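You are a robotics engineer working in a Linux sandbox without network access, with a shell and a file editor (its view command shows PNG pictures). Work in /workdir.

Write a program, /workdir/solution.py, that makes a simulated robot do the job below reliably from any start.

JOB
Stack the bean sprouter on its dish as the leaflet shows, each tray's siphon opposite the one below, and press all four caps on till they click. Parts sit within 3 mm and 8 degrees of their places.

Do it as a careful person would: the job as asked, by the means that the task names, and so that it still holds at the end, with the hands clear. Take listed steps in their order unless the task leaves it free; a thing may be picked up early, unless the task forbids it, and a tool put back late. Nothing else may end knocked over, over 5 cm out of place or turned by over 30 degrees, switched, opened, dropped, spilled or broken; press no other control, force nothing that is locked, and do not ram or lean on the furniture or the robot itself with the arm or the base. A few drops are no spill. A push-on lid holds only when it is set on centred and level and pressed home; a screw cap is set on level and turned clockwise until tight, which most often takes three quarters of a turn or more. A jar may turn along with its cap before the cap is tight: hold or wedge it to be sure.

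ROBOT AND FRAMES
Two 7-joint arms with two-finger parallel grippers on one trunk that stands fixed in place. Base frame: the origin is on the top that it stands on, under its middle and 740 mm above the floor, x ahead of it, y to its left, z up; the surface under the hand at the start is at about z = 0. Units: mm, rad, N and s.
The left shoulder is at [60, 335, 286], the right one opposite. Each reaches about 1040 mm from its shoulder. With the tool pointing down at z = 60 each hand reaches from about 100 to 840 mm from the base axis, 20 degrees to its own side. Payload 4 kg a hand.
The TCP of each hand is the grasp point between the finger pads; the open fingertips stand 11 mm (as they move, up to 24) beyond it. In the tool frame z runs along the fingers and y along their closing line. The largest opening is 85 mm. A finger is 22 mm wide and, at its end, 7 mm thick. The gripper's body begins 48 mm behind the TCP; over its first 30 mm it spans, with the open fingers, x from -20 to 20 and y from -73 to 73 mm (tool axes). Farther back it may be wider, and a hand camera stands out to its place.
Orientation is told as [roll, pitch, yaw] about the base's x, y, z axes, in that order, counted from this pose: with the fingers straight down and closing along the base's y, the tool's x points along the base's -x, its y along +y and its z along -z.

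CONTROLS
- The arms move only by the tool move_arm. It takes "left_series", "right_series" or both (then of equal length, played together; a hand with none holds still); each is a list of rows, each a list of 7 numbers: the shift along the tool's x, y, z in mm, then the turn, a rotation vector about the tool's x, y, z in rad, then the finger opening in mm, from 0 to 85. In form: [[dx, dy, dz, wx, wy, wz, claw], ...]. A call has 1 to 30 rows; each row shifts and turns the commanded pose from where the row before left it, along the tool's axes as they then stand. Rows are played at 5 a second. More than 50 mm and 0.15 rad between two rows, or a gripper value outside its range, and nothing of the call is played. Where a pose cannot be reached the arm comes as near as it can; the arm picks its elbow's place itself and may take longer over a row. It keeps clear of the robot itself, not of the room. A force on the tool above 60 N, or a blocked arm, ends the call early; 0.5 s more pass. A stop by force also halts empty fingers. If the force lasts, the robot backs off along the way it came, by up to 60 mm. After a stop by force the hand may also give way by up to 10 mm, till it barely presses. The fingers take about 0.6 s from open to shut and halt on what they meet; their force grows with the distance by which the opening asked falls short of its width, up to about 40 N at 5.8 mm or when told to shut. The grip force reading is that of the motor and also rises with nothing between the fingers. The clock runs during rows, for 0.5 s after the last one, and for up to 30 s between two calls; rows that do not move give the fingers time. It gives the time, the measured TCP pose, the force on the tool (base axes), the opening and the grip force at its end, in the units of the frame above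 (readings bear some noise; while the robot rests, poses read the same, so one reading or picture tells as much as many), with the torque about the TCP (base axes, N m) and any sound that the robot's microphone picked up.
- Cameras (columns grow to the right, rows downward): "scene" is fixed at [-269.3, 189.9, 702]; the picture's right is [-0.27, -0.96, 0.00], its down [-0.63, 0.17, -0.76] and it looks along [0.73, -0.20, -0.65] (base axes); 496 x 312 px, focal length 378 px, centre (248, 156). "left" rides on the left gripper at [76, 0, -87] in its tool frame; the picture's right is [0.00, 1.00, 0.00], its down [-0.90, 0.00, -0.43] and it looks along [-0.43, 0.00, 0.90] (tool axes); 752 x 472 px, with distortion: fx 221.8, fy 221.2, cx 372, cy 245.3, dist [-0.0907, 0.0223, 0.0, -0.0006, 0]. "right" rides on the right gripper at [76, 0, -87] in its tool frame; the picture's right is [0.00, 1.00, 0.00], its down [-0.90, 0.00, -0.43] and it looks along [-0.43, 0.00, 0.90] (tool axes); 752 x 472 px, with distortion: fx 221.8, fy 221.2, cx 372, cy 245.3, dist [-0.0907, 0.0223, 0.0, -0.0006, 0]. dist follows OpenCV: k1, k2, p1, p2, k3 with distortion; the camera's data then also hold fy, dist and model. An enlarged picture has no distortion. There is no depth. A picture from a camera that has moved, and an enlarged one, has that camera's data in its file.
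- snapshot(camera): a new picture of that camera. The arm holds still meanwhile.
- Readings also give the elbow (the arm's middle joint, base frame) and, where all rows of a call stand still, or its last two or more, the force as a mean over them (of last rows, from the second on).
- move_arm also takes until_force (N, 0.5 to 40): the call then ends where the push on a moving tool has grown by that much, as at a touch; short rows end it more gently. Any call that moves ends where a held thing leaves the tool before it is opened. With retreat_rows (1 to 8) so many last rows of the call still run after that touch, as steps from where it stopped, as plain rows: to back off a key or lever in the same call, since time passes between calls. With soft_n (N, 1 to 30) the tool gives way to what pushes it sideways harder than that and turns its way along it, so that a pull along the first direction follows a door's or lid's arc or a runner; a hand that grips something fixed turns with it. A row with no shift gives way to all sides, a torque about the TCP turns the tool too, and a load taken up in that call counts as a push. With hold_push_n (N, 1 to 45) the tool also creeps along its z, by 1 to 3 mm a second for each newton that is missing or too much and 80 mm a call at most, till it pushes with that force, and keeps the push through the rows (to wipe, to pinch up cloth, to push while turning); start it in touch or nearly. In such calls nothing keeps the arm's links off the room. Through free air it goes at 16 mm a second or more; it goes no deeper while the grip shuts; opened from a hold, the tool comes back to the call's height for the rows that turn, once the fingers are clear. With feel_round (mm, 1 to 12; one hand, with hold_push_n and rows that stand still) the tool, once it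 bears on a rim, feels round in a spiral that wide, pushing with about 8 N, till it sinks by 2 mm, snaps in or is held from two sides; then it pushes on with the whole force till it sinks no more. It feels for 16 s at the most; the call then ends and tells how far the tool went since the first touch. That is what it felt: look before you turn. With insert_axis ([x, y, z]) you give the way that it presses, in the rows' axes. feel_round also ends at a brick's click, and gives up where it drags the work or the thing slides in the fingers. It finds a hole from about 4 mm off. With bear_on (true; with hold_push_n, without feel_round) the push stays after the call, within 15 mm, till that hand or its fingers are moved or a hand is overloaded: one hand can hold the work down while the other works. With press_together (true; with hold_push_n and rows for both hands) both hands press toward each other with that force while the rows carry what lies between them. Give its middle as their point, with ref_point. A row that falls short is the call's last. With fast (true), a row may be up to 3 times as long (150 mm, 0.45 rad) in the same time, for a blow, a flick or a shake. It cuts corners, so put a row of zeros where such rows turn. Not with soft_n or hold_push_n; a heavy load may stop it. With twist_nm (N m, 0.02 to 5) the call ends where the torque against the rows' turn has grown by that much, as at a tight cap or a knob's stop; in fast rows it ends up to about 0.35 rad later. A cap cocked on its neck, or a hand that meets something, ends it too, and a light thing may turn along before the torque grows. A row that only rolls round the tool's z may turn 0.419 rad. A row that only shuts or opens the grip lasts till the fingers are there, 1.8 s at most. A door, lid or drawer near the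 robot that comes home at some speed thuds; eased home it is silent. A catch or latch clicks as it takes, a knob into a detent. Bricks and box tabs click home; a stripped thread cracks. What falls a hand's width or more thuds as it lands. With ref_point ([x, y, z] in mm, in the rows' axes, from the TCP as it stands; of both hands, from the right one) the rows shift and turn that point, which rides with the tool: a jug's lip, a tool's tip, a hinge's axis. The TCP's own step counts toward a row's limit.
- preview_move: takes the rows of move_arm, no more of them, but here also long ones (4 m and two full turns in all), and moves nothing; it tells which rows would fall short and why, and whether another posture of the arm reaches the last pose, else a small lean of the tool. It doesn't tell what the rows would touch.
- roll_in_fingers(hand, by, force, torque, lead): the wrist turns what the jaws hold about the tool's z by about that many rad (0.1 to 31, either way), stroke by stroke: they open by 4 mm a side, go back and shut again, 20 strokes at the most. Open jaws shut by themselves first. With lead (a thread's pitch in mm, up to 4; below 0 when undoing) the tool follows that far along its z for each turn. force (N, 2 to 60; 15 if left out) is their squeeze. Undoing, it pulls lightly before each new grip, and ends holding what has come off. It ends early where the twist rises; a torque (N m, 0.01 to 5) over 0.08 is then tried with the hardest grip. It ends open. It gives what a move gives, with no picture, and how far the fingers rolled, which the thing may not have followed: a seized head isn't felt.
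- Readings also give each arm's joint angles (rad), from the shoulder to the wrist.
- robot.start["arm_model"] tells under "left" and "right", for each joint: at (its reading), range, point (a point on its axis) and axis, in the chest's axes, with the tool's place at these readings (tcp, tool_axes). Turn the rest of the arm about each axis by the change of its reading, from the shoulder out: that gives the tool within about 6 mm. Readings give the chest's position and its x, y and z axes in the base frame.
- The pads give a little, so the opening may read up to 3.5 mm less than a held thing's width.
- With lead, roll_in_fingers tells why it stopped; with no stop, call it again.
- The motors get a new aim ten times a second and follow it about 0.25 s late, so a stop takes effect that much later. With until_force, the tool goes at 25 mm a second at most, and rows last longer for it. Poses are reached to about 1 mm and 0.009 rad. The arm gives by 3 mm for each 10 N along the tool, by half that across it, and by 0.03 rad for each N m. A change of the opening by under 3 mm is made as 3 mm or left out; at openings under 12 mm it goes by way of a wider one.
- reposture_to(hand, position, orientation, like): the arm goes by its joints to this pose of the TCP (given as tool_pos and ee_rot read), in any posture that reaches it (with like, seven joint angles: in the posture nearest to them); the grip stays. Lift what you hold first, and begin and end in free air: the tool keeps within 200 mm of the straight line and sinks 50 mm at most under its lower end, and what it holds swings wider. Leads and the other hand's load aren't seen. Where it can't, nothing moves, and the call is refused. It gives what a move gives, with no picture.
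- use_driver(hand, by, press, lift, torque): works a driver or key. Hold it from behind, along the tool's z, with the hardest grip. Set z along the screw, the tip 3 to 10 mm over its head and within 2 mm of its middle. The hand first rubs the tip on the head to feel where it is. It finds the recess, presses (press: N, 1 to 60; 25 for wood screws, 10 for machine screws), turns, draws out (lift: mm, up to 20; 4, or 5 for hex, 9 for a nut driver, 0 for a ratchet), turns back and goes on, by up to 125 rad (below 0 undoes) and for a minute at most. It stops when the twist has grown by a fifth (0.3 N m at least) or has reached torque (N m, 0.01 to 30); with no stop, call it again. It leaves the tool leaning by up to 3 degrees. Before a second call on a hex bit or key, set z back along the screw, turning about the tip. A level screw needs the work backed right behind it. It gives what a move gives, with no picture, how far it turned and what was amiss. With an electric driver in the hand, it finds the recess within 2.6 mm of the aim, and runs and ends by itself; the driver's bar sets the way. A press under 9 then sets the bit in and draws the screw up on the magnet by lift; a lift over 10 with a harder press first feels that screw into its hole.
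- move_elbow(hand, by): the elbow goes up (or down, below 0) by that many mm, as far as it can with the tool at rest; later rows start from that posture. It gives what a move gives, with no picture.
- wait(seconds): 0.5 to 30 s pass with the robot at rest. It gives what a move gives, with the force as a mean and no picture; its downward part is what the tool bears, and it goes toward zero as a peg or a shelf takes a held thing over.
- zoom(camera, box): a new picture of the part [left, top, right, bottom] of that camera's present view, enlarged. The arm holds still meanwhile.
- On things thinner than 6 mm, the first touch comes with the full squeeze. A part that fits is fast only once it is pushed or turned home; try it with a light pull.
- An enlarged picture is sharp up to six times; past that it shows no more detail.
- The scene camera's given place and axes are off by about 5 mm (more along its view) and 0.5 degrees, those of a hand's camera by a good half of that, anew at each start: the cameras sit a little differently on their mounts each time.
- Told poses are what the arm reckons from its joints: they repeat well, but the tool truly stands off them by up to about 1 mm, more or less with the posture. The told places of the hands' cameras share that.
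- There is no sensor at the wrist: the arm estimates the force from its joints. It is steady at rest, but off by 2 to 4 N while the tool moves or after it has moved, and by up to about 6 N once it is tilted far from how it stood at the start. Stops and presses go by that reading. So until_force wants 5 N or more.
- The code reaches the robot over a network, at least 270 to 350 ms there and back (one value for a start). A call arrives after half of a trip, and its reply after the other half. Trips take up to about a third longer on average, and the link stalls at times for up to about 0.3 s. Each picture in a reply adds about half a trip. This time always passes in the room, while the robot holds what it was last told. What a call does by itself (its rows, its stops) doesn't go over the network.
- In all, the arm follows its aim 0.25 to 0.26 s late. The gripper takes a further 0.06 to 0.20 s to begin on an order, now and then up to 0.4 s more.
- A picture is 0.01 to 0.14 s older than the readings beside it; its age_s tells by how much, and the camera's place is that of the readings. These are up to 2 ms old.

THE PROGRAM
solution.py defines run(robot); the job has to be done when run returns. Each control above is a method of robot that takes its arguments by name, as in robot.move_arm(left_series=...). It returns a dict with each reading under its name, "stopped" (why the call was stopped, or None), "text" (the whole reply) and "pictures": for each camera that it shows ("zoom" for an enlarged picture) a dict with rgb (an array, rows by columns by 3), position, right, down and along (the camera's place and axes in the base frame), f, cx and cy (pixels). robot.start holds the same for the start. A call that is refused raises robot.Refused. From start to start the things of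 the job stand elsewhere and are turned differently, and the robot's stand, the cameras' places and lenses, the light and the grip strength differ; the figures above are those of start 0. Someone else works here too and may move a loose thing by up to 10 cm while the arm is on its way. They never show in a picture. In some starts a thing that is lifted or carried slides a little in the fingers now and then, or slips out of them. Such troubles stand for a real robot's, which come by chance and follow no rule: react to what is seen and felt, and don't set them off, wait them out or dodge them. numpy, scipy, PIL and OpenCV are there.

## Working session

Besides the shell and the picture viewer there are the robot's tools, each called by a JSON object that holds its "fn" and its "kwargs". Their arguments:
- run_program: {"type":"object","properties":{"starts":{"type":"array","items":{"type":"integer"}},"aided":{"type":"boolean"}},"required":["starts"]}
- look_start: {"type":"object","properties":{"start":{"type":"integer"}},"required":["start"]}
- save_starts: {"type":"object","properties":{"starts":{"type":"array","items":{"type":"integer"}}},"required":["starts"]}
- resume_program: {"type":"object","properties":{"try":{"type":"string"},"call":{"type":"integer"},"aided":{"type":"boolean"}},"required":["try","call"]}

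Start 0 reads:
t: 0.0
left_tool_pos: [440.1, 133.7, 314.0]
left_ee_rot: [0.0, 0.0, 0.0]
left_contact_force: [0.0, 0.0, 0.0]
left_moment: [0.0, 0.0, 0.0]
left_finger_gap: 85.3
left_finger_force: 0.0
left_joint angles: [0.031, 0.356, -0.635, 1.475, 0.211, 1.381, 2.466]
left_elbow: [202.9, 331.8, 682.1]
right_tool_pos: [452.6, -300.3, 251.3]
right_ee_rot: [0.0, 0.0, 0.0]
right_contact_force: [0.0, 0.0, 0.0]
right_moment: [0.0, 0.0, 0.0]
right_finger_gap: 85.3
right_finger_force: 0.1
right_joint angles: [0.892, 0.405, 1.143, 1.768, -0.391, 1.223, -2.782]
right_elbow: [175.0, -203.1, 670.1]
chest position: [0.1, 0.1, 285.9]
chest axes: [[1.0, -0.0002, 0.0], [0.0002, 1.0, 0.0], [0.0, 0.0, 1.0]]
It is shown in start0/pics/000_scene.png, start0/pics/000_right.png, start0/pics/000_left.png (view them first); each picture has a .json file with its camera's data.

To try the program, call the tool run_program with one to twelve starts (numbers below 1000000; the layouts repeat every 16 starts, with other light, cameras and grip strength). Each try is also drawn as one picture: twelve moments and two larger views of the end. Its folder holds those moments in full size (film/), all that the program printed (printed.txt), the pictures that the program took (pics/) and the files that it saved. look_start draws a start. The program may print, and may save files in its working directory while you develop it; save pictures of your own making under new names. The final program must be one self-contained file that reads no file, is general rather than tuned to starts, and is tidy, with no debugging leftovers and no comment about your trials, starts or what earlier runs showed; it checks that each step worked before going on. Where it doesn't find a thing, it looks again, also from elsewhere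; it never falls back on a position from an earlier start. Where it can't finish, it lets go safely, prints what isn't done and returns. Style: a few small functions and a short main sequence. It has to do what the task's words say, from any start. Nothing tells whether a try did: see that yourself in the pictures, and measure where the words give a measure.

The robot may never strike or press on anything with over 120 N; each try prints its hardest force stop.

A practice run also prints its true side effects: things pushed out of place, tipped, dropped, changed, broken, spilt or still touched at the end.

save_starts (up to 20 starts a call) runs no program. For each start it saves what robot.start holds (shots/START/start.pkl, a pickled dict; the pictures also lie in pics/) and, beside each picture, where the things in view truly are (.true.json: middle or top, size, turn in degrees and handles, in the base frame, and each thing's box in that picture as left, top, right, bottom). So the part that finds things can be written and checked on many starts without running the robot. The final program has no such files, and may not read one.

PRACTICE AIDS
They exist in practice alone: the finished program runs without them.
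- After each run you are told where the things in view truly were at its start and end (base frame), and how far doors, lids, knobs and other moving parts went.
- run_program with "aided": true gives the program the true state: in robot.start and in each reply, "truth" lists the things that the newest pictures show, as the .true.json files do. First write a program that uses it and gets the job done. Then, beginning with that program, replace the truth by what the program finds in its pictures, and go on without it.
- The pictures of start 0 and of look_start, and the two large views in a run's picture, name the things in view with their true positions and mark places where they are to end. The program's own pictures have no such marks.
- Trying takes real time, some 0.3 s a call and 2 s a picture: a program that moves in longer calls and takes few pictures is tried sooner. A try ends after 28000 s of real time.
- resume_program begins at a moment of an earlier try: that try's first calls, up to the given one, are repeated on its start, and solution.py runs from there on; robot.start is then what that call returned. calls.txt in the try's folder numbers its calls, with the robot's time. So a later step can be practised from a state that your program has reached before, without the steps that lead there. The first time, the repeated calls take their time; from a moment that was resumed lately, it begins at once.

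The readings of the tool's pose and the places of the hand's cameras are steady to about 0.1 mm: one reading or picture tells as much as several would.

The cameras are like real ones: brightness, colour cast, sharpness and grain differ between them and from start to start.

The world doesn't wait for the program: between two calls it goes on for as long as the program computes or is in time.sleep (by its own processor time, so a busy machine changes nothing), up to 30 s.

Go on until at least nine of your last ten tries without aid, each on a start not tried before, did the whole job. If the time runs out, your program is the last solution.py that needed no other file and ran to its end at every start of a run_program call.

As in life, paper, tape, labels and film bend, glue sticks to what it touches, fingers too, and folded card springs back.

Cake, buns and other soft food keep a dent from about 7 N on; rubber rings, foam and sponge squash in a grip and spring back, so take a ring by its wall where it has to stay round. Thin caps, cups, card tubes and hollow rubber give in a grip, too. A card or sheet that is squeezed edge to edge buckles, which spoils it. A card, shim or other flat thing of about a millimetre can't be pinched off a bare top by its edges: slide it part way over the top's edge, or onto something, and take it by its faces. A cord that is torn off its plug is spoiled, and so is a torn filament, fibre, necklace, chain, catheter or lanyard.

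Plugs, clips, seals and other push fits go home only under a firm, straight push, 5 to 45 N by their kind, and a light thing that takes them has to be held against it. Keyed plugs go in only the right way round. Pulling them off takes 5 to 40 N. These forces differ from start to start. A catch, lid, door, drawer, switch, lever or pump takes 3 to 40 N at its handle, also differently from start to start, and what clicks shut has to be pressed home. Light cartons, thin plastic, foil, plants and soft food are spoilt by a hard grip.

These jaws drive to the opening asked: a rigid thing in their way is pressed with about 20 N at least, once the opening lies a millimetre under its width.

```bash
cd /workdir; ls -laR . | head -50; cat start0/pics/*.json; nproc; free -g; python3 -c "import numpy, scipy, cv2, sys; print(sys.version, numpy.__version__, scipy.__version__, cv2.__version__)"
```

```text
.:
total 16
drwxr-xr-x  4 agent agent 4096 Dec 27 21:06 .
drwxr-xr-x 22 root  root  4096 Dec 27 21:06 ..
drwxr-xr-x  2 agent agent 4096 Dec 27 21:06 pics
drwxr-xr-x  3 agent agent 4096 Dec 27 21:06 start0

./pics:
total 8
drwxr-xr-x 2 agent agent 4096 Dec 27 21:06 .
drwxr-xr-x 4 agent agent 4096 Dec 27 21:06 ..

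./start0:
total 12
drwxr-xr-x 3 agent agent 4096 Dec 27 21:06 .
drwxr-xr-x 4 agent agent 4096 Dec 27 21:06 ..
drwxr-xr-x 2 agent agent 4096 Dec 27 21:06 pics

./start0/pics:
total 1216
drwxr-xr-x 2 agent agent   4096 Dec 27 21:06 .
drwxr-xr-x 3 agent agent   4096 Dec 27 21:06 ..
-rw-r--r-- 1 agent agent    269 Jan  1  1970 000_left.json
-rw-r--r-- 1 agent agent 440741 Jan  1  1970 000_left.png
-rw-r--r-- 1 agent agent    270 Jan  1  1970 000_right.json
-rw-r--r-- 1 agent agent 520054 Jan  1  1970 000_right.png
-rw-r--r-- 1 agent agent    197 Jan  1  1970 000_scene.json
-rw-r--r-- 1 agent agent 258368 Jan  1  1970 000_scene.png
{"position": [363.8, 133.5, 400.8], "right": [0.0025, 1.0, 0.0004], "down": [0.9024, -0.0025, 0.4308], "along": [0.4308, -0.0007, -0.9024], "f": 221.8, "cx": 372.0, "cy": 245.3, "fy": 221.2, "dist": [-0.0907, 0.0223, 0.0, -0.0006, 0], "model": "radial", "age_s": 0.075}{"position": [376.2, -301.0, 337.9], "right": [0.0026, 1.0, 0.0008], "down": [0.9028, -0.0027, 0.4301], "along": [0.4301, -0.0004, -0.9028], "f": 221.8, "cx": 372.0, "cy": 245.3, "fy": 221.2, "dist": [-0.0907, 0.0223, 0.0, -0.0006, 0], "model": "radial", "age_s": 0.092}{"position": [-269.3, 189.9, 702.0], "right": [-0.2676, -0.9635, 0.0], "down": [-0.6291, 0.1747, -0.7574], "along": [0.7298, -0.2027, -0.6529], "f": 378.2, "cx": 248.0, "cy": 156.0, "age_s": 0.071}2
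               total        used        free      shared  buff/cache   available
Mem:               3           0           3           0           0           3
Swap:              0           0           0
3.13.15 (main, Aug  5 2026, 12:25:43) [GCC 15.3.0] 2.3.5 1.16.1 4.12.0
```

View /workdir/start0/pics/000_scene.png

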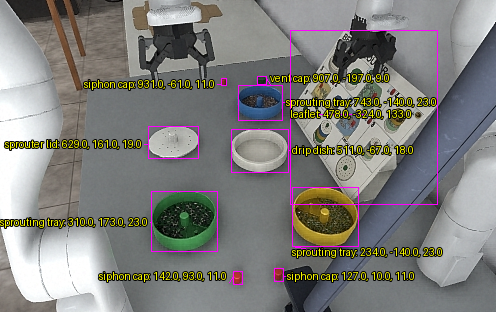

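View /workdir/start0/pics/000_right.png

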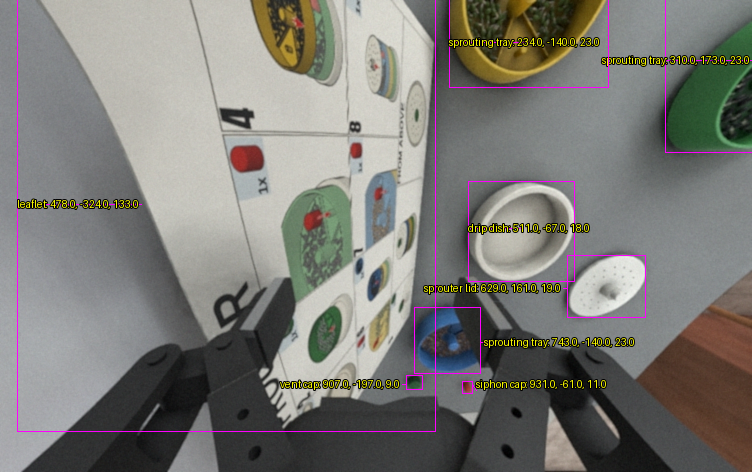

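View /workdir/start0/pics/000_left.png

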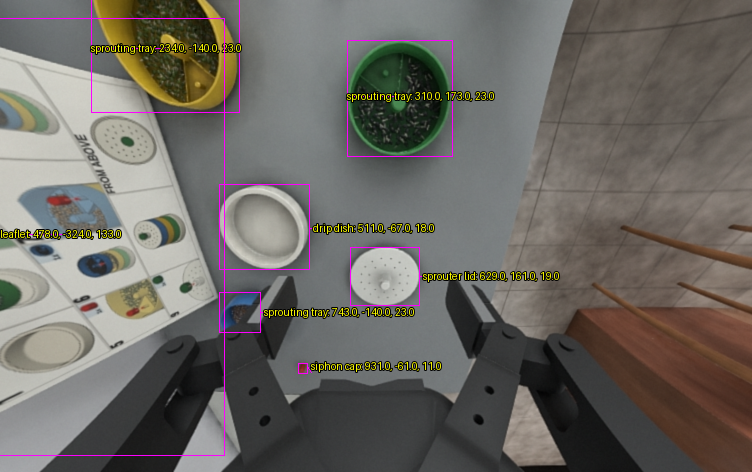

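{"fn": "save_starts", "kwargs": {"starts": [0,1,2,3,4,5,6,7,8,9,10,11,12,13,14,15]}}

```text
shots/0: start.pkl, pics/000_scene.true.json, pics/000_right.true.json, pics/000_left.true.json
shots/1: start.pkl, pics/000_scene.true.json, pics/000_right.true.json, pics/000_left.true.json
shots/2: start.pkl, pics/000_scene.true.json, pics/000_right.true.json, pics/000_left.true.json
shots/3: start.pkl, pics/000_scene.true.json, pics/000_right.true.json, pics/000_left.true.json
shots/4: start.pkl, pics/000_scene.true.json, pics/000_right.true.json, pics/000_left.true.json
shots/5: start.pkl, pics/000_scene.true.json, pics/000_right.true.json, pics/000_left.true.json
shots/6: start.pkl, pics/000_scene.true.json, pics/000_right.true.json, pics/000_left.true.json
shots/7: start.pkl, pics/000_scene.true.json, pics/000_right.true.json, pics/000_left.true.json
shots/8: start.pkl, pics/000_scene.true.json, pics/000_right.true.json, pics/000_left.true.json
shots/9: start.pkl, pics/000_scene.true.json, pics/000_right.true.json, pics/000_left.true.json
shots/10: start.pkl, pics/000_scene.true.json, pics/000_right.true.json, pics/000_left.true.json
shots/11: start.pkl, pics/000_scene.true.json, pics/000_right.true.json, pics/000_left.true.json
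shots/12: start.pkl, pics/000_scene.true.json, pics/000_right.true.json, pics/000_left.true.json
shots/13: start.pkl, pics/000_scene.true.json, pics/000_right.true.json, pics/000_left.true.json
shots/14: start.pkl, pics/000_scene.true.json, pics/000_right.true.json, pics/000_left.true.json
shots/15: start.pkl, pics/000_scene.true.json, pics/000_right.true.json, pics/000_left.true.json
```

{"fn": "look_start", "kwargs": {"start": 1}}

```text
t: 0.0
left_tool_pos: [431.9, 157.8, 309.5]
left_ee_rot: [0.0, 0.0, 0.0]
left_contact_force: [0.0, 0.0, 0.0]
left_moment: [0.0, 0.0, 0.0]
left_finger_gap: 85.2
left_finger_force: 0.1
left_joint angles: [-0.038, 0.314, -0.641, 1.543, 0.19, 1.349, 2.522]
left_elbow: [185.9, 341.0, 686.8]
right_tool_pos: [498.0, -217.6, 294.2]
right_ee_rot: [-0.001, -0.001, 0.003]
right_contact_force: [0.0, 0.0, 0.0]
right_moment: [0.0, 0.0, 0.0]
right_finger_gap: 85.2
right_finger_force: 0.0
right_joint angles: [-0.33, 0.513, -0.942, 1.438, 0.417, 1.398, 2.524]
right_elbow: [249.0, -403.0, 655.1]
chest position: [0.1, 0.0, 285.7]
chest axes: [[1.0, 0.0004, 0.0], [-0.0004, 1.0, 0.0], [0.0, 0.0, 1.0]]
pictures: runs/002_start1/pics/000_scene.png, runs/002_start1/pics/000_right.png, runs/002_start1/pics/000_left.png
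```

```bash
cd /workdir; cat shots/0/pics/000_scene.true.json; echo; ls shots/0/pics; python3 -c "
import pickle
s=pickle.load(open('shots/0/start.pkl','rb'))
for k,v in s.items():
    if k=='pictures':
        for c,p in v.items(): print(c,{a:(b if a!='rgb' else b.shape) for a,b in p.items()})
    else: print(k,repr(v))
"
python3 -c "
import cv2,numpy as np
ims=[cv2.imread(f'shots/{i}/pics/000_scene.png') for i in range(16)]
cv2.imwrite('pics/all_scene.png',np.vstack([np.hstack(ims[i*4:i*4+4]) for i in range(4)]))
"
```

```text
{"time_s": 0.0, "things": [{"name": "drip dish", "centre": [511.0, -67.0, 18.0], "size": [158.0, 158.0, 36.0], "yaw": -102.0, "tilt": 0, "foot_top_z": [0.0, 36.0], "box": [231, 129, 288, 172]}, {"name": "sprouting tray", "centre": [310.0, 173.0, 23.0], "size": [146.0, 146.0, 45.0], "yaw": -155.0, "tilt": 0, "foot_top_z": [0.0, 45.0], "box": [151, 191, 217, 251]}, {"name": "sprouting tray", "centre": [234.0, -140.0, 23.0], "size": [146.0, 146.0, 45.0], "yaw": 18.0, "tilt": 0, "foot_top_z": [0.0, 45.0], "box": [292, 187, 358, 246]}, {"name": "sprouting tray", "centre": [743.0, -140.0, 23.0], "size": [146.0, 146.0, 45.0], "yaw": 155.0, "tilt": 0, "foot_top_z": [0.0, 45.0], "box": [238, 85, 282, 120]}, {"name": "sprouter lid", "centre": [629.0, 161.0, 19.0], "size": [146.0, 146.0, 38.0], "yaw": 144.0, "tilt": 0, "foot_top_z": [0.0, 38.0], "box": [148, 126, 198, 158]}, {"name": "siphon cap", "centre": [142.0, 93.0, 11.0], "size": [18.0, 18.0, 21.0], "yaw": 18.0, "tilt": 0, "foot_top_z": [0.0, 21.0], "box": [233, 271, 242, 284]}, {"name": "siphon cap", "centre": [127.0, 10.0, 11.0], "size": [18.0, 18.0, 21.0], "yaw": -93.0, "tilt": 0, "foot_top_z": [0.0, 21.0], "box": [274, 268, 283, 281]}, {"name": "siphon cap", "centre": [931.0, -61.0, 11.0], "size":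 [18.0, 18.0, 21.0], "yaw": 0.0, "tilt": 0, "foot_top_z": [0.0, 21.0], "box": [221, 78, 226, 85]}, {"name": "vent cap", "centre": [907.0, -197.0, 9.0], "size": [32.0, 32.0, 18.0], "yaw": -25.0, "tilt": 0, "foot_top_z": [0.0, 18.0], "box": [257, 76, 266, 84]}, {"name": "leaflet", "centre": [478.0, -324.0, 133.0], "size": [420.0, 193.0, 265.0], "yaw": 180.0, "tilt": 0, "foot_top_z": [0.0, 265.0], "box": [290, 30, 437, 204]}]}
000_left.json
000_left.png
000_left.true.json
000_right.json
000_right.png
000_right.true.json
000_scene.json
000_scene.png
000_scene.true.json
stopped None
text 't: 0.0\nleft_tool_pos: [440.1, 133.7, 314.0]\nleft_ee_rot: [0.0, 0.0, 0.0]\nleft_contact_force: [0.0, 0.0, 0.0]\nleft_moment: [0.0, 0.0, 0.0]\nleft_finger_gap: 85.3\nleft_finger_force: 0.0\nleft_joint angles: [0.031, 0.356, -0.635, 1.475, 0.211, 1.381, 2.466]\nleft_elbow: [202.9, 331.8, 682.1]\nright_tool_pos: [452.6, -300.3, 251.3]\nright_ee_rot: [0.0, 0.0, 0.0]\nright_contact_force: [0.0, 0.0, 0.0]\nright_moment: [0.0, 0.0, 0.0]\nright_finger_gap: 85.3\nright_finger_force: 0.1\nright_joint angles: [0.892, 0.405, 1.143, 1.768, -0.391, 1.223, -2.782]\nright_elbow: [175.0, -203.1, 670.1]\nchest position: [0.1, 0.1, 285.9]\nchest axes: [[1.0, -0.0002, 0.0], [0.0002, 1.0, 0.0], [0.0, 0.0, 1.0]]'
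t 0.0
left_tool_pos [440.1, 133.7, 314.0]
left_ee_rot [0.0, 0.0, 0.0]
left_contact_force [0.0, 0.0, 0.0]
left_moment [0.0, 0.0, 0.0]
left_finger_gap 85.3
left_finger_force 0.0
left_joint angles [0.031, 0.356, -0.635, 1.475, 0.211, 1.381, 2.466]
left_elbow [202.9, 331.8, 682.1]
right_tool_pos [452.6, -300.3, 251.3]
right_ee_rot [0.0, 0.0, 0.0]
right_contact_force [0.0, 0.0, 0.0]
right_moment [0.0, 0.0, 0.0]
right_finger_gap 85.3
right_finger_force 0.1
right_joint angles [0.892, 0.405, 1.143, 1.768, -0.391, 1.223, -2.782]
right_elbow [175.0, -203.1, 670.1]
chest position [0.1, 0.1, 285.9]
chest axes [[1.0, -0.0002, 0.0], [0.0002, 1.0, 0.0], [0.0, 0.0, 1.0]]
scene {'position': array([-269.3,  189.9,  702. ]), 'right': array([-0.2676, -0.9635,  0.    ]), 'down': array([-0.6291,  0.1747, -0.7574]), 'along': array([ 0.7298, -0.2027, -0.6529]), 'f': 378.2, 'cx': 248.0, 'cy': 156.0, 'age_s': 0.071, 'rgb': (312, 496, 3)}
right {'position': array([ 376.2, -301. ,  337.9]), 'right': array([2.6e-03, 1.0e+00, 8.0e-04]), 'down': array([ 0.9028, -0.0027,  0.4301]), 'along': array([ 4.301e-01, -4.000e-04, -9.028e-01]), 'f': 221.8, 'cx': 372.0, 'cy': 245.3, 'fy': 221.2, 'dist': array([-0.0907,  0.0223,  0.    , -0.0006,  0.    ]), 'model': 'radial', 'age_s': 0.092, 'rgb': (472, 752, 3)}
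left {'position': array([363.8, 133.5, 400.8]), 'right': array([2.5e-03, 1.0e+00, 4.0e-04]), 'down': array([ 0.9024, -0.0025,  0.4308]), 'along': array([ 4.308e-01, -7.000e-04, -9.024e-01]), 'f': 221.8, 'cx': 372.0, 'cy': 245.3, 'fy': 221.2, 'dist': array([-0.0907,  0.0223,  0.    , -0.0006,  0.    ]), 'model': 'radial', 'age_s': 0.075, 'rgb': (472, 752, 3)}
arm_model {'left': {'at': [0.03142, 0.3557, -0.63478, 1.4748, 0.21206, 1.38003, 2.46528], 'range': [[-3.05433, 3.05433], [-2.19911, 2.19911], [-3.05433, 3.05433], [0.03491, 2.53073], [-3.05433, 3.05433], [-2.04204, 2.04204], [-3.05433, 3.05433]], 'point': [[60.0, 330.0, -128.3], [60.2, 335.4, 0.0], [133.6, 339.4, 197.3], [203.1, 332.1, 395.8], [359.0, 199.0, 357.7], [440.0, 133.8, 337.6], [440.0, 133.6, 170.2]], 'axis': [[0.0, 0.0, -1.0], [0.0314, 0.9995, 0.0], [0.348, -0.0109, 0.9374], [0.5808, 0.7874, -0.2064], [0.7658, -0.6146, -0.1892], [0.6259, 0.7799, 0.0002], [0.0005, -0.0002, -1.0]], 'slides': [False, False, False, False, False, False, False], 'tcp': [440.1, 133.6, 28.1], 'tool_axes': [[-1.0, 0.0, -0.0005], [0.0, 1.0, -0.0002], [0.0005, -0.0002, -1.0]]}, 'right': {'at': [0.89117, 0.40509, 1.14354, 1.76854, -0.39165, 1.2233, -2.78223], 'range': [[-3.05433, 3.05433], [-2.19911, 2.19911], [-3.05433, 3.05433], [0.03491, 2.53073], [-3.05433, 3.05433], [-2.04204, 2.04204], [-3.05433, 3.05433]], 'point': [[60.0, -330.0, -128.3], [64.2, -333.4, 0.0], [121.3, -272.9, 193.4], [174.7, -202.6, 384.4], [359.4, -265.7, 311.1], [452.7, -300.6, 275.0], [452.7, -300.4, 107.6]], 'axis': [[0.0, 0.0, 1.0], [-0.7778, 0.6285, 0.0], [-0.2477, -0.3066, -0.9191], [0.2035, 0.911, -0.3587], [-0.8801, 0.3307, 0.3407], [0.3518, 0.9361, 0.0002], [0.0002, -0.0003, 1.0]], 'slides': [False, False, False, False, False, False, False], 'tcp': [452.7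, -300.3, -34.5], 'tool_axes': [[-1.0, 0.0002, 0.0002], [0.0002, 1.0, 0.0003], [-0.0002, 0.0003, -1.0]]}}
```

View /workdir/pics/all_scene.png

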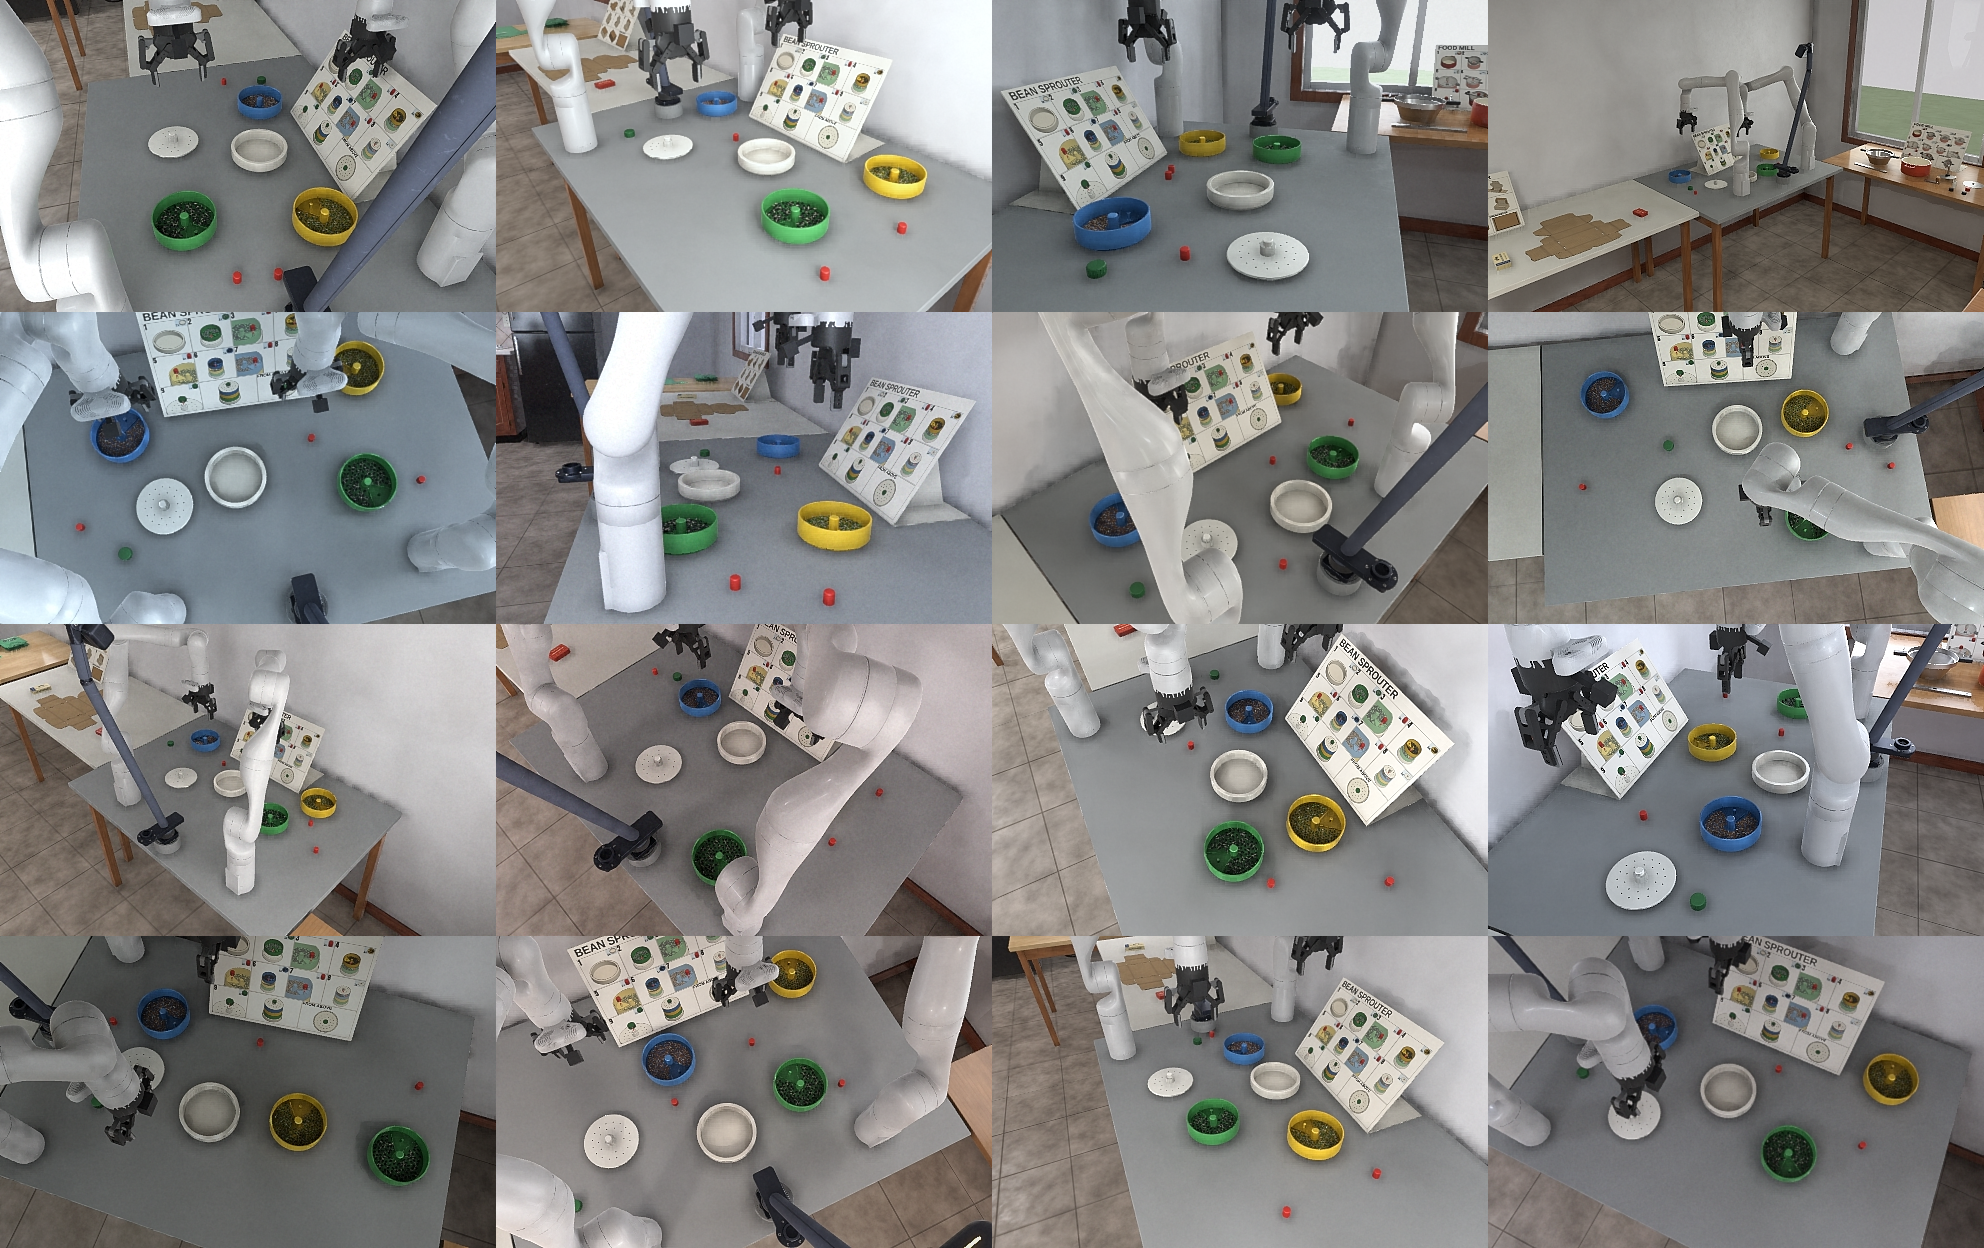

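```bash
cd /workdir; cat > tools_truth.py <<'E'
import json,pickle,numpy as np
def truth(i):
    out=[]
    for c in ('scene','left','right'):
        for t in json.load(open(f'shots/{i}/pics/000_{c}.true.json'))['things']:
            if not any(o['name']==t['name'] and o['centre']==t['centre'] for o in out): out.append(t)
    return out
def start(i): return pickle.load(open(f'shots/{i}/start.pkl','rb'))
E
python3 -c "
from tools_truth import *
import cv2
tiles=[]
for i in range(16):
    s=start(i); T=truth(i)
    print(i,'L',s['left_tool_pos'],s['left_ee_rot'],'R',s['right_tool_pos'],s['right_ee_rot'],'chest',s['chest position'],'cam',s['pictures']['scene']['position'],s['pictures']['scene']['f'], s['pictures']['scene']['rgb'].shape, s['pictures']['left']['f'],s['pictures']['left']['rgb'].shape, s['arm_model']['left']['point'][1], s['arm_model']['right']['point'][1])
    print('   ',[(t['name'][:9],[int(x) for x in t['centre']],int(t['yaw'])) for t in T])
    im=np.full((400,480,3),255,np.uint8)
    P=lambda x,y:(int(240-y*.3),int(340-x*.3))
    for t in T:
        c=t['centre']
        if t['name']=='leaflet':
            a=np.radians(t['yaw']);u=np.array([np.cos(a),np.sin(a)]);v=np.array([-u[1],u[0]])
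            pts=[np.array(c[:2])+u*sx*210+v*sy*96 for sx,sy in((1,1),(1,-1),(-1,-1),(-1,1))]
            cv2.polylines(im,[np.array([P(*p) for p in pts])],True,(0,0,0))
        else:
            col={'drip dish':(120,120,120),'sprouting tray':(0,160,0),'sprouter lid':(200,0,200),'siphon cap':(0,0,255),'vent cap':(0,100,0)}.get(t['name'],(255,0,0))
            cv2.circle(im,P(*c[:2]),int(t['size'][0]*.15+1),col,2)
    for h in('left','right'):
        cv2.circle(im,P(*s['arm_model'][h]['point'][0][:2]),14,(255,0,0),-1)
        cv2.drawMarker(im,P(*s[h+'_tool_pos'][:2]),(255,0,0))
    cv2.drawMarker(im,P(*s['pictures']['scene']['position'][:2]),(0,128,255),cv2.MARKER_SQUARE)
    cv2.drawMarker(im,P(0,0),(0,0,0))
    cv2.putText(im,str(i),(5,25),0,1,(0,0,0),2);cv2.rectangle(im,(0,0),(479,399),(0,0,0))
    tiles.append(im)
cv2.imwrite('pics/maps.png',np.vstack([np.hstack(tiles[i*4:i*4+4]) for i in range(4)]))
"
```

```text
0 L [440.1, 133.7, 314.0] [0.0, 0.0, 0.0] R [452.6, -300.3, 251.3] [0.0, 0.0, 0.0] chest [0.1, 0.1, 285.9] cam [-269.3  189.9  702. ] 378.2 (312, 496, 3) 221.8 (472, 752, 3) [60.2, 335.4, 0.0] [64.2, -333.4, 0.0]
    [('drip dish', [511, -67, 18], -102), ('sprouting', [310, 173, 23], -155), ('sprouting', [234, -140, 23], 18), ('sprouting', [743, -140, 23], 155), ('sprouter ', [629, 161, 19], 144), ('siphon ca', [142, 93, 11], 18), ('siphon ca', [127, 10, 11], -93), ('siphon ca', [931, -61, 11], 0), ('vent cap', [907, -197, 9], -25), ('leaflet', [478, -324, 133], 180)]
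1 L [431.9, 157.8, 309.5] [0.0, 0.0, 0.0] R [498.0, -217.6, 294.2] [-0.001, -0.001, 0.003] chest [0.1, 0.0, 285.7] cam [1195.6 -585.9  554.2] 393.2 (312, 496, 3) 221.8 (472, 752, 3) [59.8, 335.4, 0.0] [58.3, -335.1, 0.0]
    [('drip dish', [481, 45, 18], 166), ('sprouting', [725, -84, 23], -69), ('sprouting', [765, 224, 23], -87), ('sprouting', [76, 155, 23], -76), ('sprouter ', [238, -131, 19], -6), ('siphon ca', [873, -150, 11], -86), ('siphon ca', [886, 76, 11], -83), ('siphon ca', [320, 60, 11], 37), ('vent cap', [84, -185, 9], 12), ('leaflet', [414, 301, 133], 0)]
2 L [409.7, 210.4, 340.1] [0.0, -0.004, 0.002] R [416.5, -195.0, 307.6] [0.0, 0.0, 0.0] chest [-0.1, 0.2, 285.8] cam [1348.   331.9  426.2] 411.9 (312, 496, 3) 221.8 (472, 752, 3) [57.2, 334.6, 0.0] [58.4, -335.1, 0.0]
    [('drip dish', [497, 65, 18], 72), ('sprouting', [194, 88, 23], 89), ('sprouting', [200, -150, 23], 4), ('sprouting', [729, -128, 23], 170), ('sprouter ', [728, 186, 19], 148), ('siphon ca', [404, -160, 11], 4), ('siphon ca', [446, -148, 11], 80), ('siphon ca', [771, 45, 11], -65), ('vent cap', [854, -80, 9], 122), ('leaflet', [478, -335, 133], -180)]
3 L [480.1, 402.7, 321.1] [0.0, 0.0, 0.0] R [376.2, 4.2, 248.0] [0.0, 0.0, 0.0] chest [-0.1, -0.1, 285.8] cam [-1663.3  2039.4  1027.9] 428.6 (312, 496, 3) 221.8 (472, 752, 3) [62.9, 334.5, 0.0] [63.8, -333.8, 0.0]
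    [('drip dish', [204, 150, 18], -177), ('sprouting', [187, -48, 23], -64), ('sprouting', [417, -329, 23], -105), ('sprouting', [500, 462, 23], 101), ('sprouter ', [257, 359, 19], -94), ('siphon ca', [312, 40, 11], -92), ('siphon ca', [236, -226, 11], -141), ('siphon ca', [240, 539, 11], 171), ('vent cap', [320, 516, 9], -170), ('leaflet', [551, 88, 133], -80)]
4 L [459.7, 289.6, 316.9] [0.0, 0.0, 0.0] R [451.1, -85.9, 244.0] [-0.002, 0.002, 0.002] chest [0.1, -0.0, 285.9] cam [  83.1  116.1 1091.6] 428.6 (312, 496, 3) 221.8 (472, 752, 3) [56.6, 334.1, 0.0] [61.2, -335.2, 0.0]
    [('drip dish', [349, 95, 18], -105), ('sprouting', [260, -230, 23], -145), ('sprouting', [578, -296, 23], 79), ('sprouting', [532, 368, 23], -22), ('sprouter ', [320, 289, 19], -94), ('siphon ca', [237, -375, 11], -39), ('siphon ca', [413, -127, 11], -121), ('siphon ca', [313, 508, 11], 117), ('vent cap', [222, 406, 9], -169), ('leaflet', [643, 31, 133], -94)]
5 L [473.6, 267.0, 307.0] [0.0, 0.0, 0.0] R [437.4, -140.8, 266.0] [0.0, 0.0, 0.0] chest [0.0, 0.0, 285.8] cam [ 109.4 -938.6  408.7] 426.8 (312, 496, 3) 221.8 (472, 752, 3) [57.2, 334.6, 0.0] [60.0, -335.4, 0.0]
    [('drip dish', [228, 90, 18], -85), ('sprouting', [141, -153, 23], -142), ('sprouting', [447, -198, 23], -90), ('sprouting', [499, 402, 23], -89), ('sprouter ', [207, 279, 19], -86), ('siphon ca', [217, -342, 11], 164), ('siphon ca', [352, -408, 11], 80), ('siphon ca', [438, 193, 11], 97), ('vent cap', [252, 413, 9], 120), ('leaflet', [679, 25, 133], -89)]
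6 L [440.3, 132.9, 252.6] [-0.005, -0.002, -0.001] R [449.6, -305.2, 292.9] [0.0, 0.0, 0.0] chest [-0.0, -0.0, 285.9] cam [-191.8  511.2  817.5] 402.6 (312, 496, 3) 221.8 (472, 752, 3) [60.6, 335.3, 0.0] [56.1, -333.7, 0.0]
    [('drip dish', [186, -87, 18], 62), ('sprouting', [238, -295, 23], -85), ('sprouting', [581, -454, 23], 79), ('sprouting', [471, 271, 23], -49), ('sprouter ', [273, 159, 19], -93), ('siphon ca', [303, -489, 11], 15), ('siphon ca', [359, -171, 11], -123), ('siphon ca', [106, 72, 11], 21), ('vent cap', [288, 351, 9], -1), ('leaflet', [576, -130, 133], -93)]
7 L [419.5, 189.4, 274.3] [0.002, -0.002, -0.002] R [418.1, -191.9, 299.8] [0.0, 0.0, 0.0] chest [-0.0, 0.1, 285.9] cam [ 489.9  294.2 1222.9] 391.5 (312, 496, 3) 221.8 (472, 752, 3) [58.3, 335.1, 0.0] [58.5, -335.2, 0.0]
    [('drip dish', [451, -57, 18], 93), ('sprouting', [260, 237, 23], 64), ('sprouting', [232, -87, 23], -162), ('sprouting', [863, -217, 23], -162), ('sprouter ', [655, 147, 19], -174), ('siphon ca', [-20, 107, 11], 161), ('siphon ca', [102, 31, 11], -55), ('siphon ca', [950, 74, 11], -122), ('vent cap', [674, -32, 9], 113), ('leaflet', [460, -323, 133], 178)]
8 L [405.7, 216.7, 314.6] [-0.002, 0.0, 0.0] R [448.3, -101.2, 317.8] [0.0, 0.0, 0.0] chest [-0.0, 0.1, 285.8] cam [-618.9 -987.1 1204.7] 428.6 (312, 496, 3) 221.8 (472, 752, 3) [56.7, 334.2, 0.0] [61.3, -335.2, 0.0]
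    [('drip dish', [416, 67, 18], -171), ('sprouting', [357, -208, 23], -70), ('sprouting', [566, -293, 23], -88), ('sprouting', [566, 404, 23], 78), ('sprouter ', [298, 274, 19], -83), ('siphon ca', [458, -335, 11], -14), ('siphon ca', [356, -435, 11], 112), ('siphon ca', [505, 208, 11], 170), ('vent cap', [442, 528, 9], -36), ('leaflet', [674, 28, 133], -90)]
9 L [409.9, 208.7, 295.2] [0.0, -0.003, 0.0] R [431.4, -159.9, 274.7] [0.0, -0.002, -0.002] chest [0.0, 0.1, 285.8] cam [ -91.4 -453.9  975.9] 366.6 (312, 496, 3) 221.8 (472, 752, 3) [59.2, 335.3, 0.0] [59.3, -335.3, 0.0]
    [('drip dish', [450, 52, 18], -120), ('sprouting', [126, -176, 23], -111), ('sprouting', [473, -247, 23], 107), ('sprouting', [490, 293, 23], -115), ('sprouter ', [213, 189, 19], -130), ('siphon ca', [377, -368, 11], 24), ('siphon ca', [607, -376, 11], 39), ('siphon ca', [474, 527, 11], -148), ('vent cap', [515, 447, 9], 112), ('leaflet', [674, 28, 133], -90)]
10 L [406.0, 216.1, 335.1] [0.0, 0.0, 0.0] R [442.6, -125.1, 274.9] [0.0, 0.0, 0.0] chest [0.1, 0.0, 285.7] cam [1011.3 -266.5  957.3] 400.5 (312, 496, 3) 221.8 (472, 752, 3) [59.9, 335.4, 0.0] [60.3, -335.4, 0.0]
    [('drip dish', [453, 6, 18], 0), ('sprouting', [649, -106, 23], -86), ('sprouting', [676, 115, 23], 79), ('sprouting', [257, 140, 23], -25), ('sprouter ', [145, -101, 19], 13), ('siphon ca', [759, -62, 11], -177), ('siphon ca', [884, 194, 11], -141), ('siphon ca', [286, -69, 11], 119), ('vent cap', [43, 121, 9], 57), ('leaflet', [527, 332, 133], 0)]
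11 L [457.1, 553.2, 353.2] [0.0, 0.0, 0.0] R [371.5, 62.4, 246.8] [0.0, 0.0, -0.002] chest [-0.1, -0.1, 285.8] cam [ 49.8 947.6 704.5] 390.9 (312, 496, 3) 221.8 (472, 752, 3) [59.4, 335.3, 0.0] [64.2, -333.3, 0.0]
    [('drip dish', [217, 103, 18], 113), ('sprouting', [254, -285, 23], 154), ('sprouting', [447, 37, 23], 18), ('sprouting', [278, 338, 23], -82), ('sprouter ', [406, 539, 19], 1), ('siphon ca', [527, -287, 11], -63), ('siphon ca', [266, -106, 11], 1), ('siphon ca', [496, 373, 11], -162), ('vent cap', [271, 550, 9], 83), ('leaflet', [682, 125, 133], -90)]
12 L [435.5, 148.5, 315.3] [0.0, 0.0, 0.002] R [402.1, -224.3, 284.5] [0.0, 0.0, -0.002] chest [-0.1, -0.1, 285.8] cam [ 689.6 -408.7 1094. ] 428.6 (312, 496, 3) 221.8 (472, 752, 3) [60.0, 335.4, 0.0] [56.9, -334.4, 0.0]
    [('drip dish', [484, -98, 18], 3), ('sprouting', [977, -59, 23], 85), ('sprouting', [712, -52, 23], 95), ('sprouting', [257, 140, 23], -25), ('sprouter ', [251, -44, 19], 4), ('siphon ca', [1000, 156, 11], 12), ('siphon ca', [547, 147, 11], -11), ('siphon ca', [121, 79, 11], 99), ('vent cap', [186, -162, 9], -122), ('leaflet', [573, 310, 133], 6)]
13 L [476.5, 261.7, 252.9] [0.0, -0.002, 0.0] R [443.0, -123.4, 251.2] [0.002, -0.002, 0.002] chest [-0.1, -0.1, 285.7] cam [ -34.3   97.3 1076. ] 402.4 (312, 496, 3) 221.8 (472, 752, 3) [59.1, 335.3, 0.0] [60.5, -335.4, 0.0]
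    [('drip dish', [211, 33, 18], -116), ('sprouting', [249, -206, 23], 9), ('sprouting', [579, -349, 23], -18), ('sprouting', [471, 95, 23], -165), ('sprouter ', [324, 322, 19], 110), ('siphon ca', [429, -144, 11], 63), ('siphon ca', [207, -318, 11], 172), ('siphon ca', [352, 128, 11], -19), ('vent cap', [203, 461, 9], -167), ('leaflet', [676, 3, 133], -90)]
14 L [410.0, 208.0, 352.2] [0.0, 0.0, 0.002] R [433.6, -151.4, 287.7] [-0.002, 0.0, 0.002] chest [0.0, -0.0, 285.9] cam [1211.2 -373.8  729.2] 353.8 (312, 496, 3) 221.8 (472, 752, 3) [59.3, 335.3, 0.0] [59.5, -335.4, 0.0]
    [('drip dish', [447, 87, 18], -174), ('sprouting', [542, -161, 23], 166), ('sprouting', [701, 71, 23], -175), ('sprouting', [245, 69, 23], -83), ('sprouter ', [302, -219, 19], 37), ('siphon ca', [864, -107, 11], 50), ('siphon ca', [863, 148, 11], -26), ('vent cap', [106, -61, 9], 67), ('leaflet', [536, 323, 133], -2)]
15 L [426.4, 171.7, 286.9] [0.0, 0.001, 0.0] R [418.5, -189.9, 336.8] [0.002, -0.002, 0.002] chest [-0.0, -0.1, 285.9] cam [ 711.7 -398.8 1078.6] 402.6 (312, 496, 3) 221.8 (472, 752, 3) [59.3, 335.3, 0.0] [58.4, -335.1, 0.0]
    [('drip dish', [505, 1, 18], -175), ('sprouting', [729, -99, 23], -62), ('sprouting', [915, 228, 23], 96), ('sprouting', [210, 88, 23], 11), ('sprouter ', [293, -172, 19], -105), ('siphon ca', [905, 11, 11], 97), ('siphon ca', [608, 130, 11], 104), ('vent cap', [89, -124, 9], 157), ('leaflet', [570, 287, 133], -1)]
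```

View /workdir/pics/maps.png

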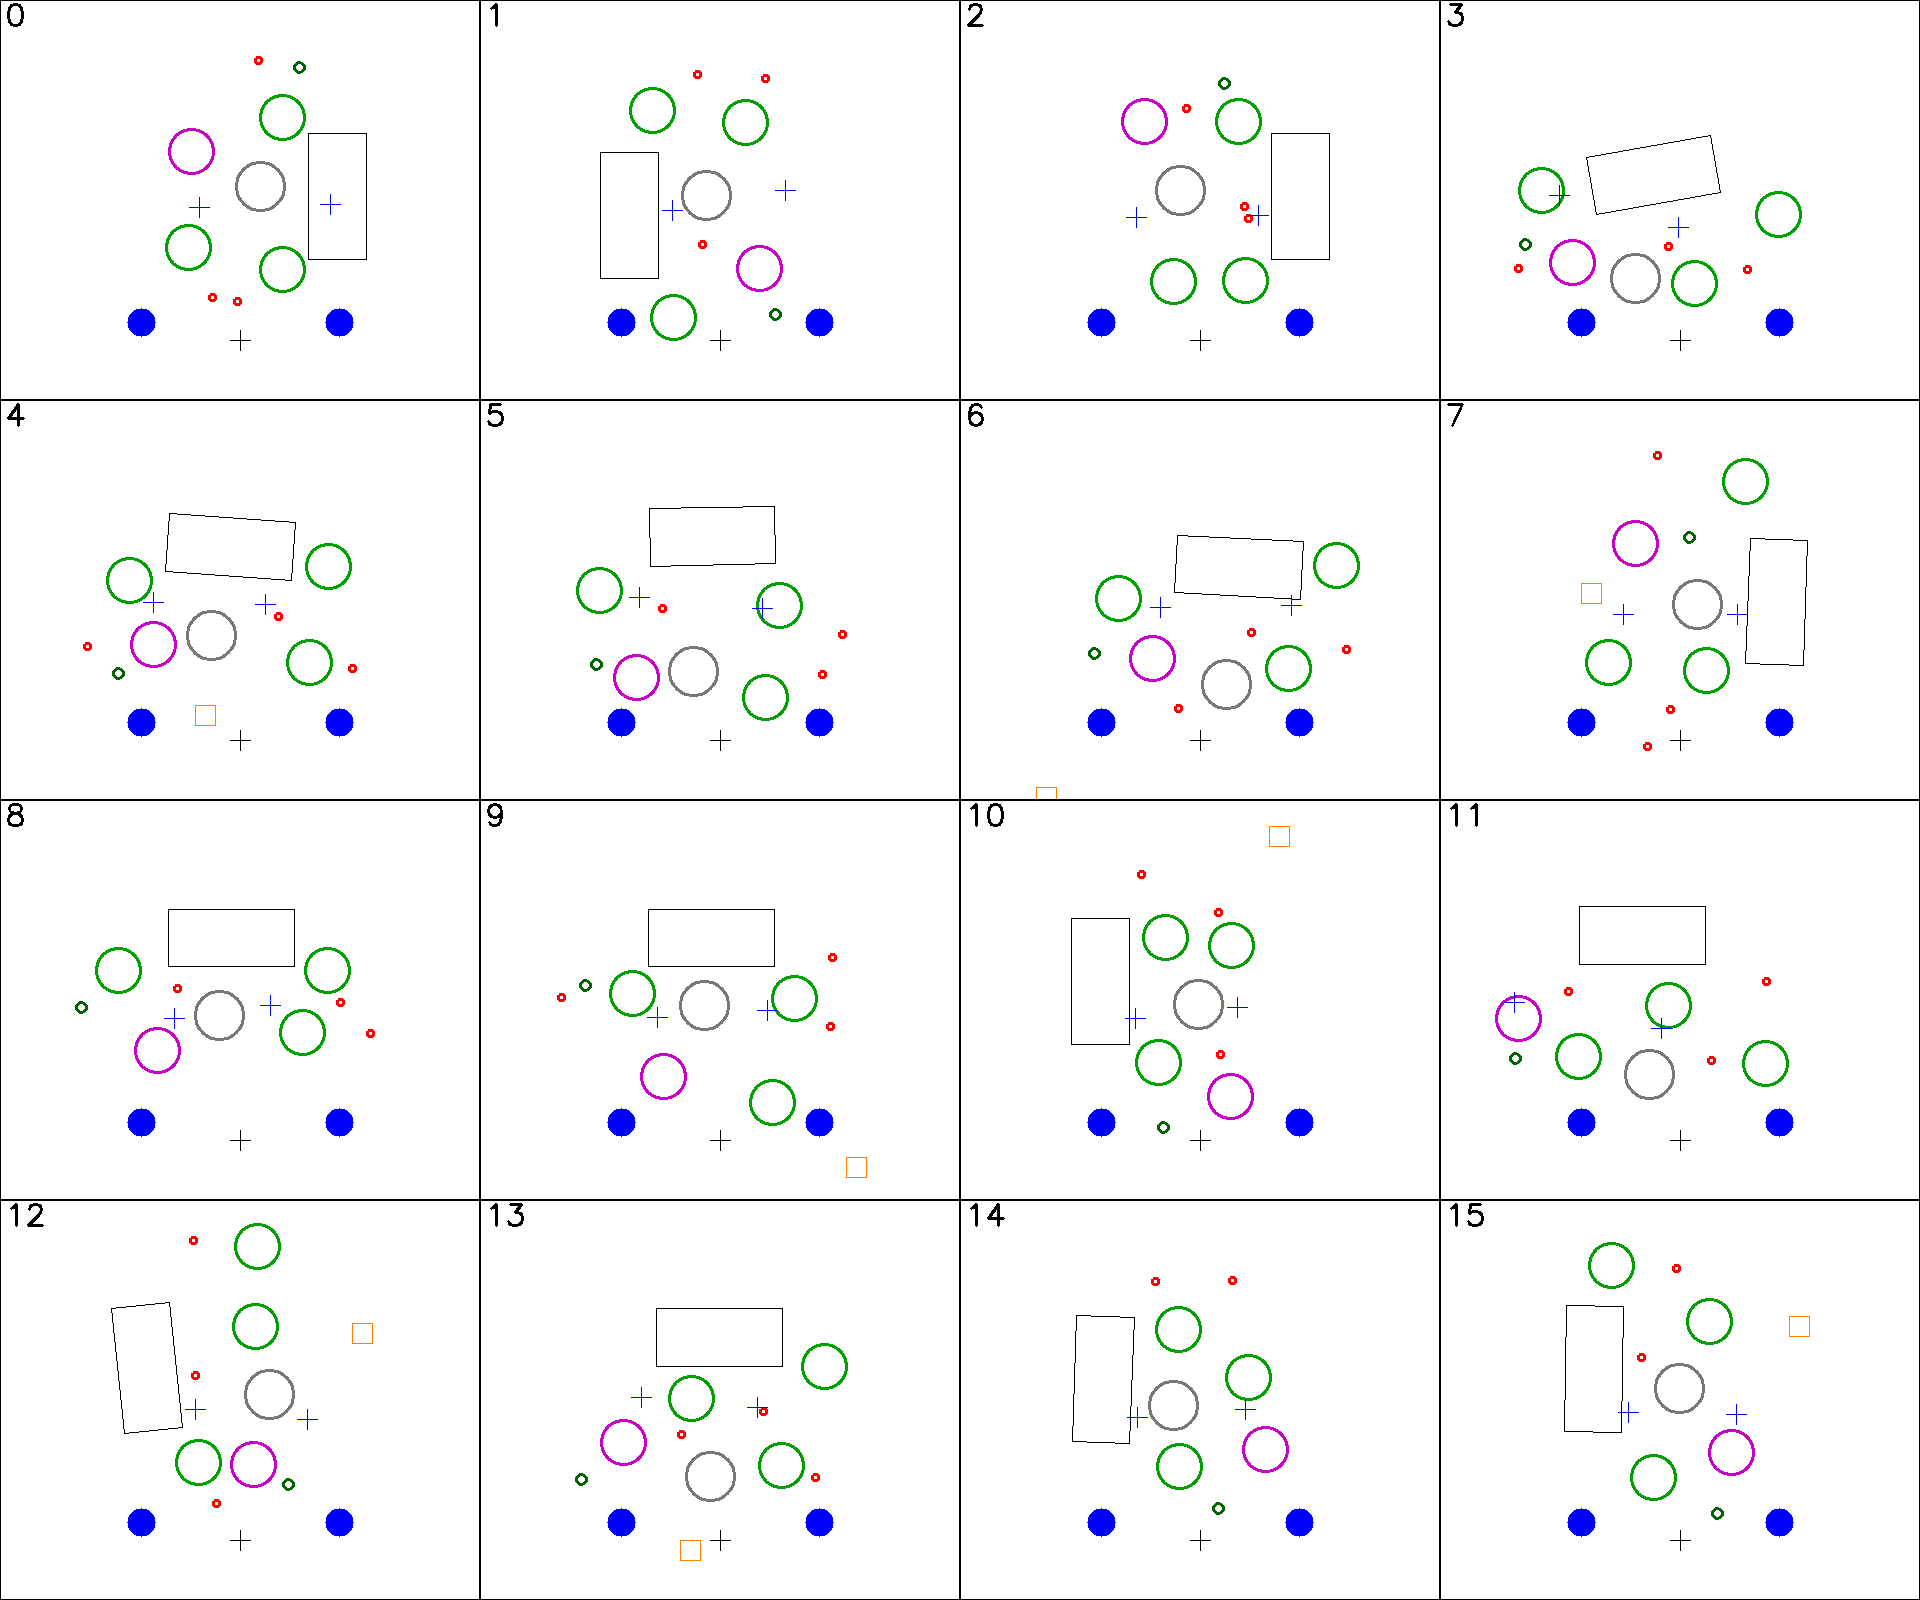

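```bash
cd /workdir; cat shots/2/pics/000_scene.true.json; cat > solution.py <<'E'
def run(robot):
    r=robot.zoom(camera='scene',box=[0,55,180,215]); print(r['text']); print({k:v for k,v in r['pictures']['zoom'].items() if k!='rgb'}, r['pictures']['zoom']['rgb'].shape)
    for b in ([0,60,90,130],[70,60,160,130],[10,105,100,175],[80,100,170,170],[40,140,130,215],[70,190,170,260],[225,220,325,290],[205,160,290,220],[180,120,240,165],[85,235,215,290]):
        r=robot.zoom(camera='scene',box=b); print(r['pictures']['zoom']['rgb'].shape, r['t'])
E
```

```text
{"time_s": 0.0, "things": [{"name": "drip dish", "centre": [497.0, 65.0, 18.0], "size": [158.0, 158.0, 36.0], "yaw": 72.0, "tilt": 0, "foot_top_z": [0.0, 36.0], "box": [215, 171, 282, 210]}, {"name": "sprouting tray", "centre": [194.0, 88.0, 23.0], "size": [146.0, 146.0, 45.0], "yaw": 89.0, "tilt": 0, "foot_top_z": [0.0, 45.0], "box": [260, 135, 309, 164]}, {"name": "sprouting tray", "centre": [200.0, -150.0, 23.0], "size": [146.0, 146.0, 45.0], "yaw": 4.0, "tilt": 0, "foot_top_z": [0.0, 45.0], "box": [187, 130, 234, 157]}, {"name": "sprouting tray", "centre": [729.0, -128.0, 23.0], "size": [146.0, 146.0, 45.0], "yaw": 170.0, "tilt": 0, "foot_top_z": [0.0, 45.0], "box": [81, 197, 159, 251]}, {"name": "sprouter lid", "centre": [728.0, 186.0, 19.0], "size": [146.0, 146.0, 38.0], "yaw": 148.0, "tilt": 0, "foot_top_z": [0.0, 38.0], "box": [235, 232, 317, 281]}, {"name": "siphon cap", "centre": [404.0, -160.0, 11.0], "size": [18.0, 18.0, 21.0], "yaw": 4.0, "tilt": 0, "foot_top_z": [0.0, 21.0], "box": [176, 165, 183, 174]}, {"name": "siphon cap", "centre": [446.0, -148.0, 11.0], "size": [18.0, 18.0, 21.0], "yaw": 80.0, "tilt": 0, "foot_top_z": [0.0, 21.0], "box": [173, 171, 180, 180]}, {"name": "siphon cap", "centre": [771.0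, 45.0, 11.0], "size": [18.0, 18.0, 21.0], "yaw": -65.0, "tilt": 0, "foot_top_z": [0.0, 21.0], "box": [188, 246, 198, 261]}, {"name": "vent cap", "centre": [854.0, -80.0, 9.0], "size": [32.0, 32.0, 18.0], "yaw": 122.0, "tilt": 0, "foot_top_z": [0.0, 18.0], "box": [94, 259, 115, 279]}, {"name": "leaflet", "centre": [478.0, -335.0, 133.0], "size": [420.0, 193.0, 265.0], "yaw": -180.0, "tilt": 0, "foot_top_z": [0.0, 265.0], "box": [8, 66, 175, 215]}]}
```

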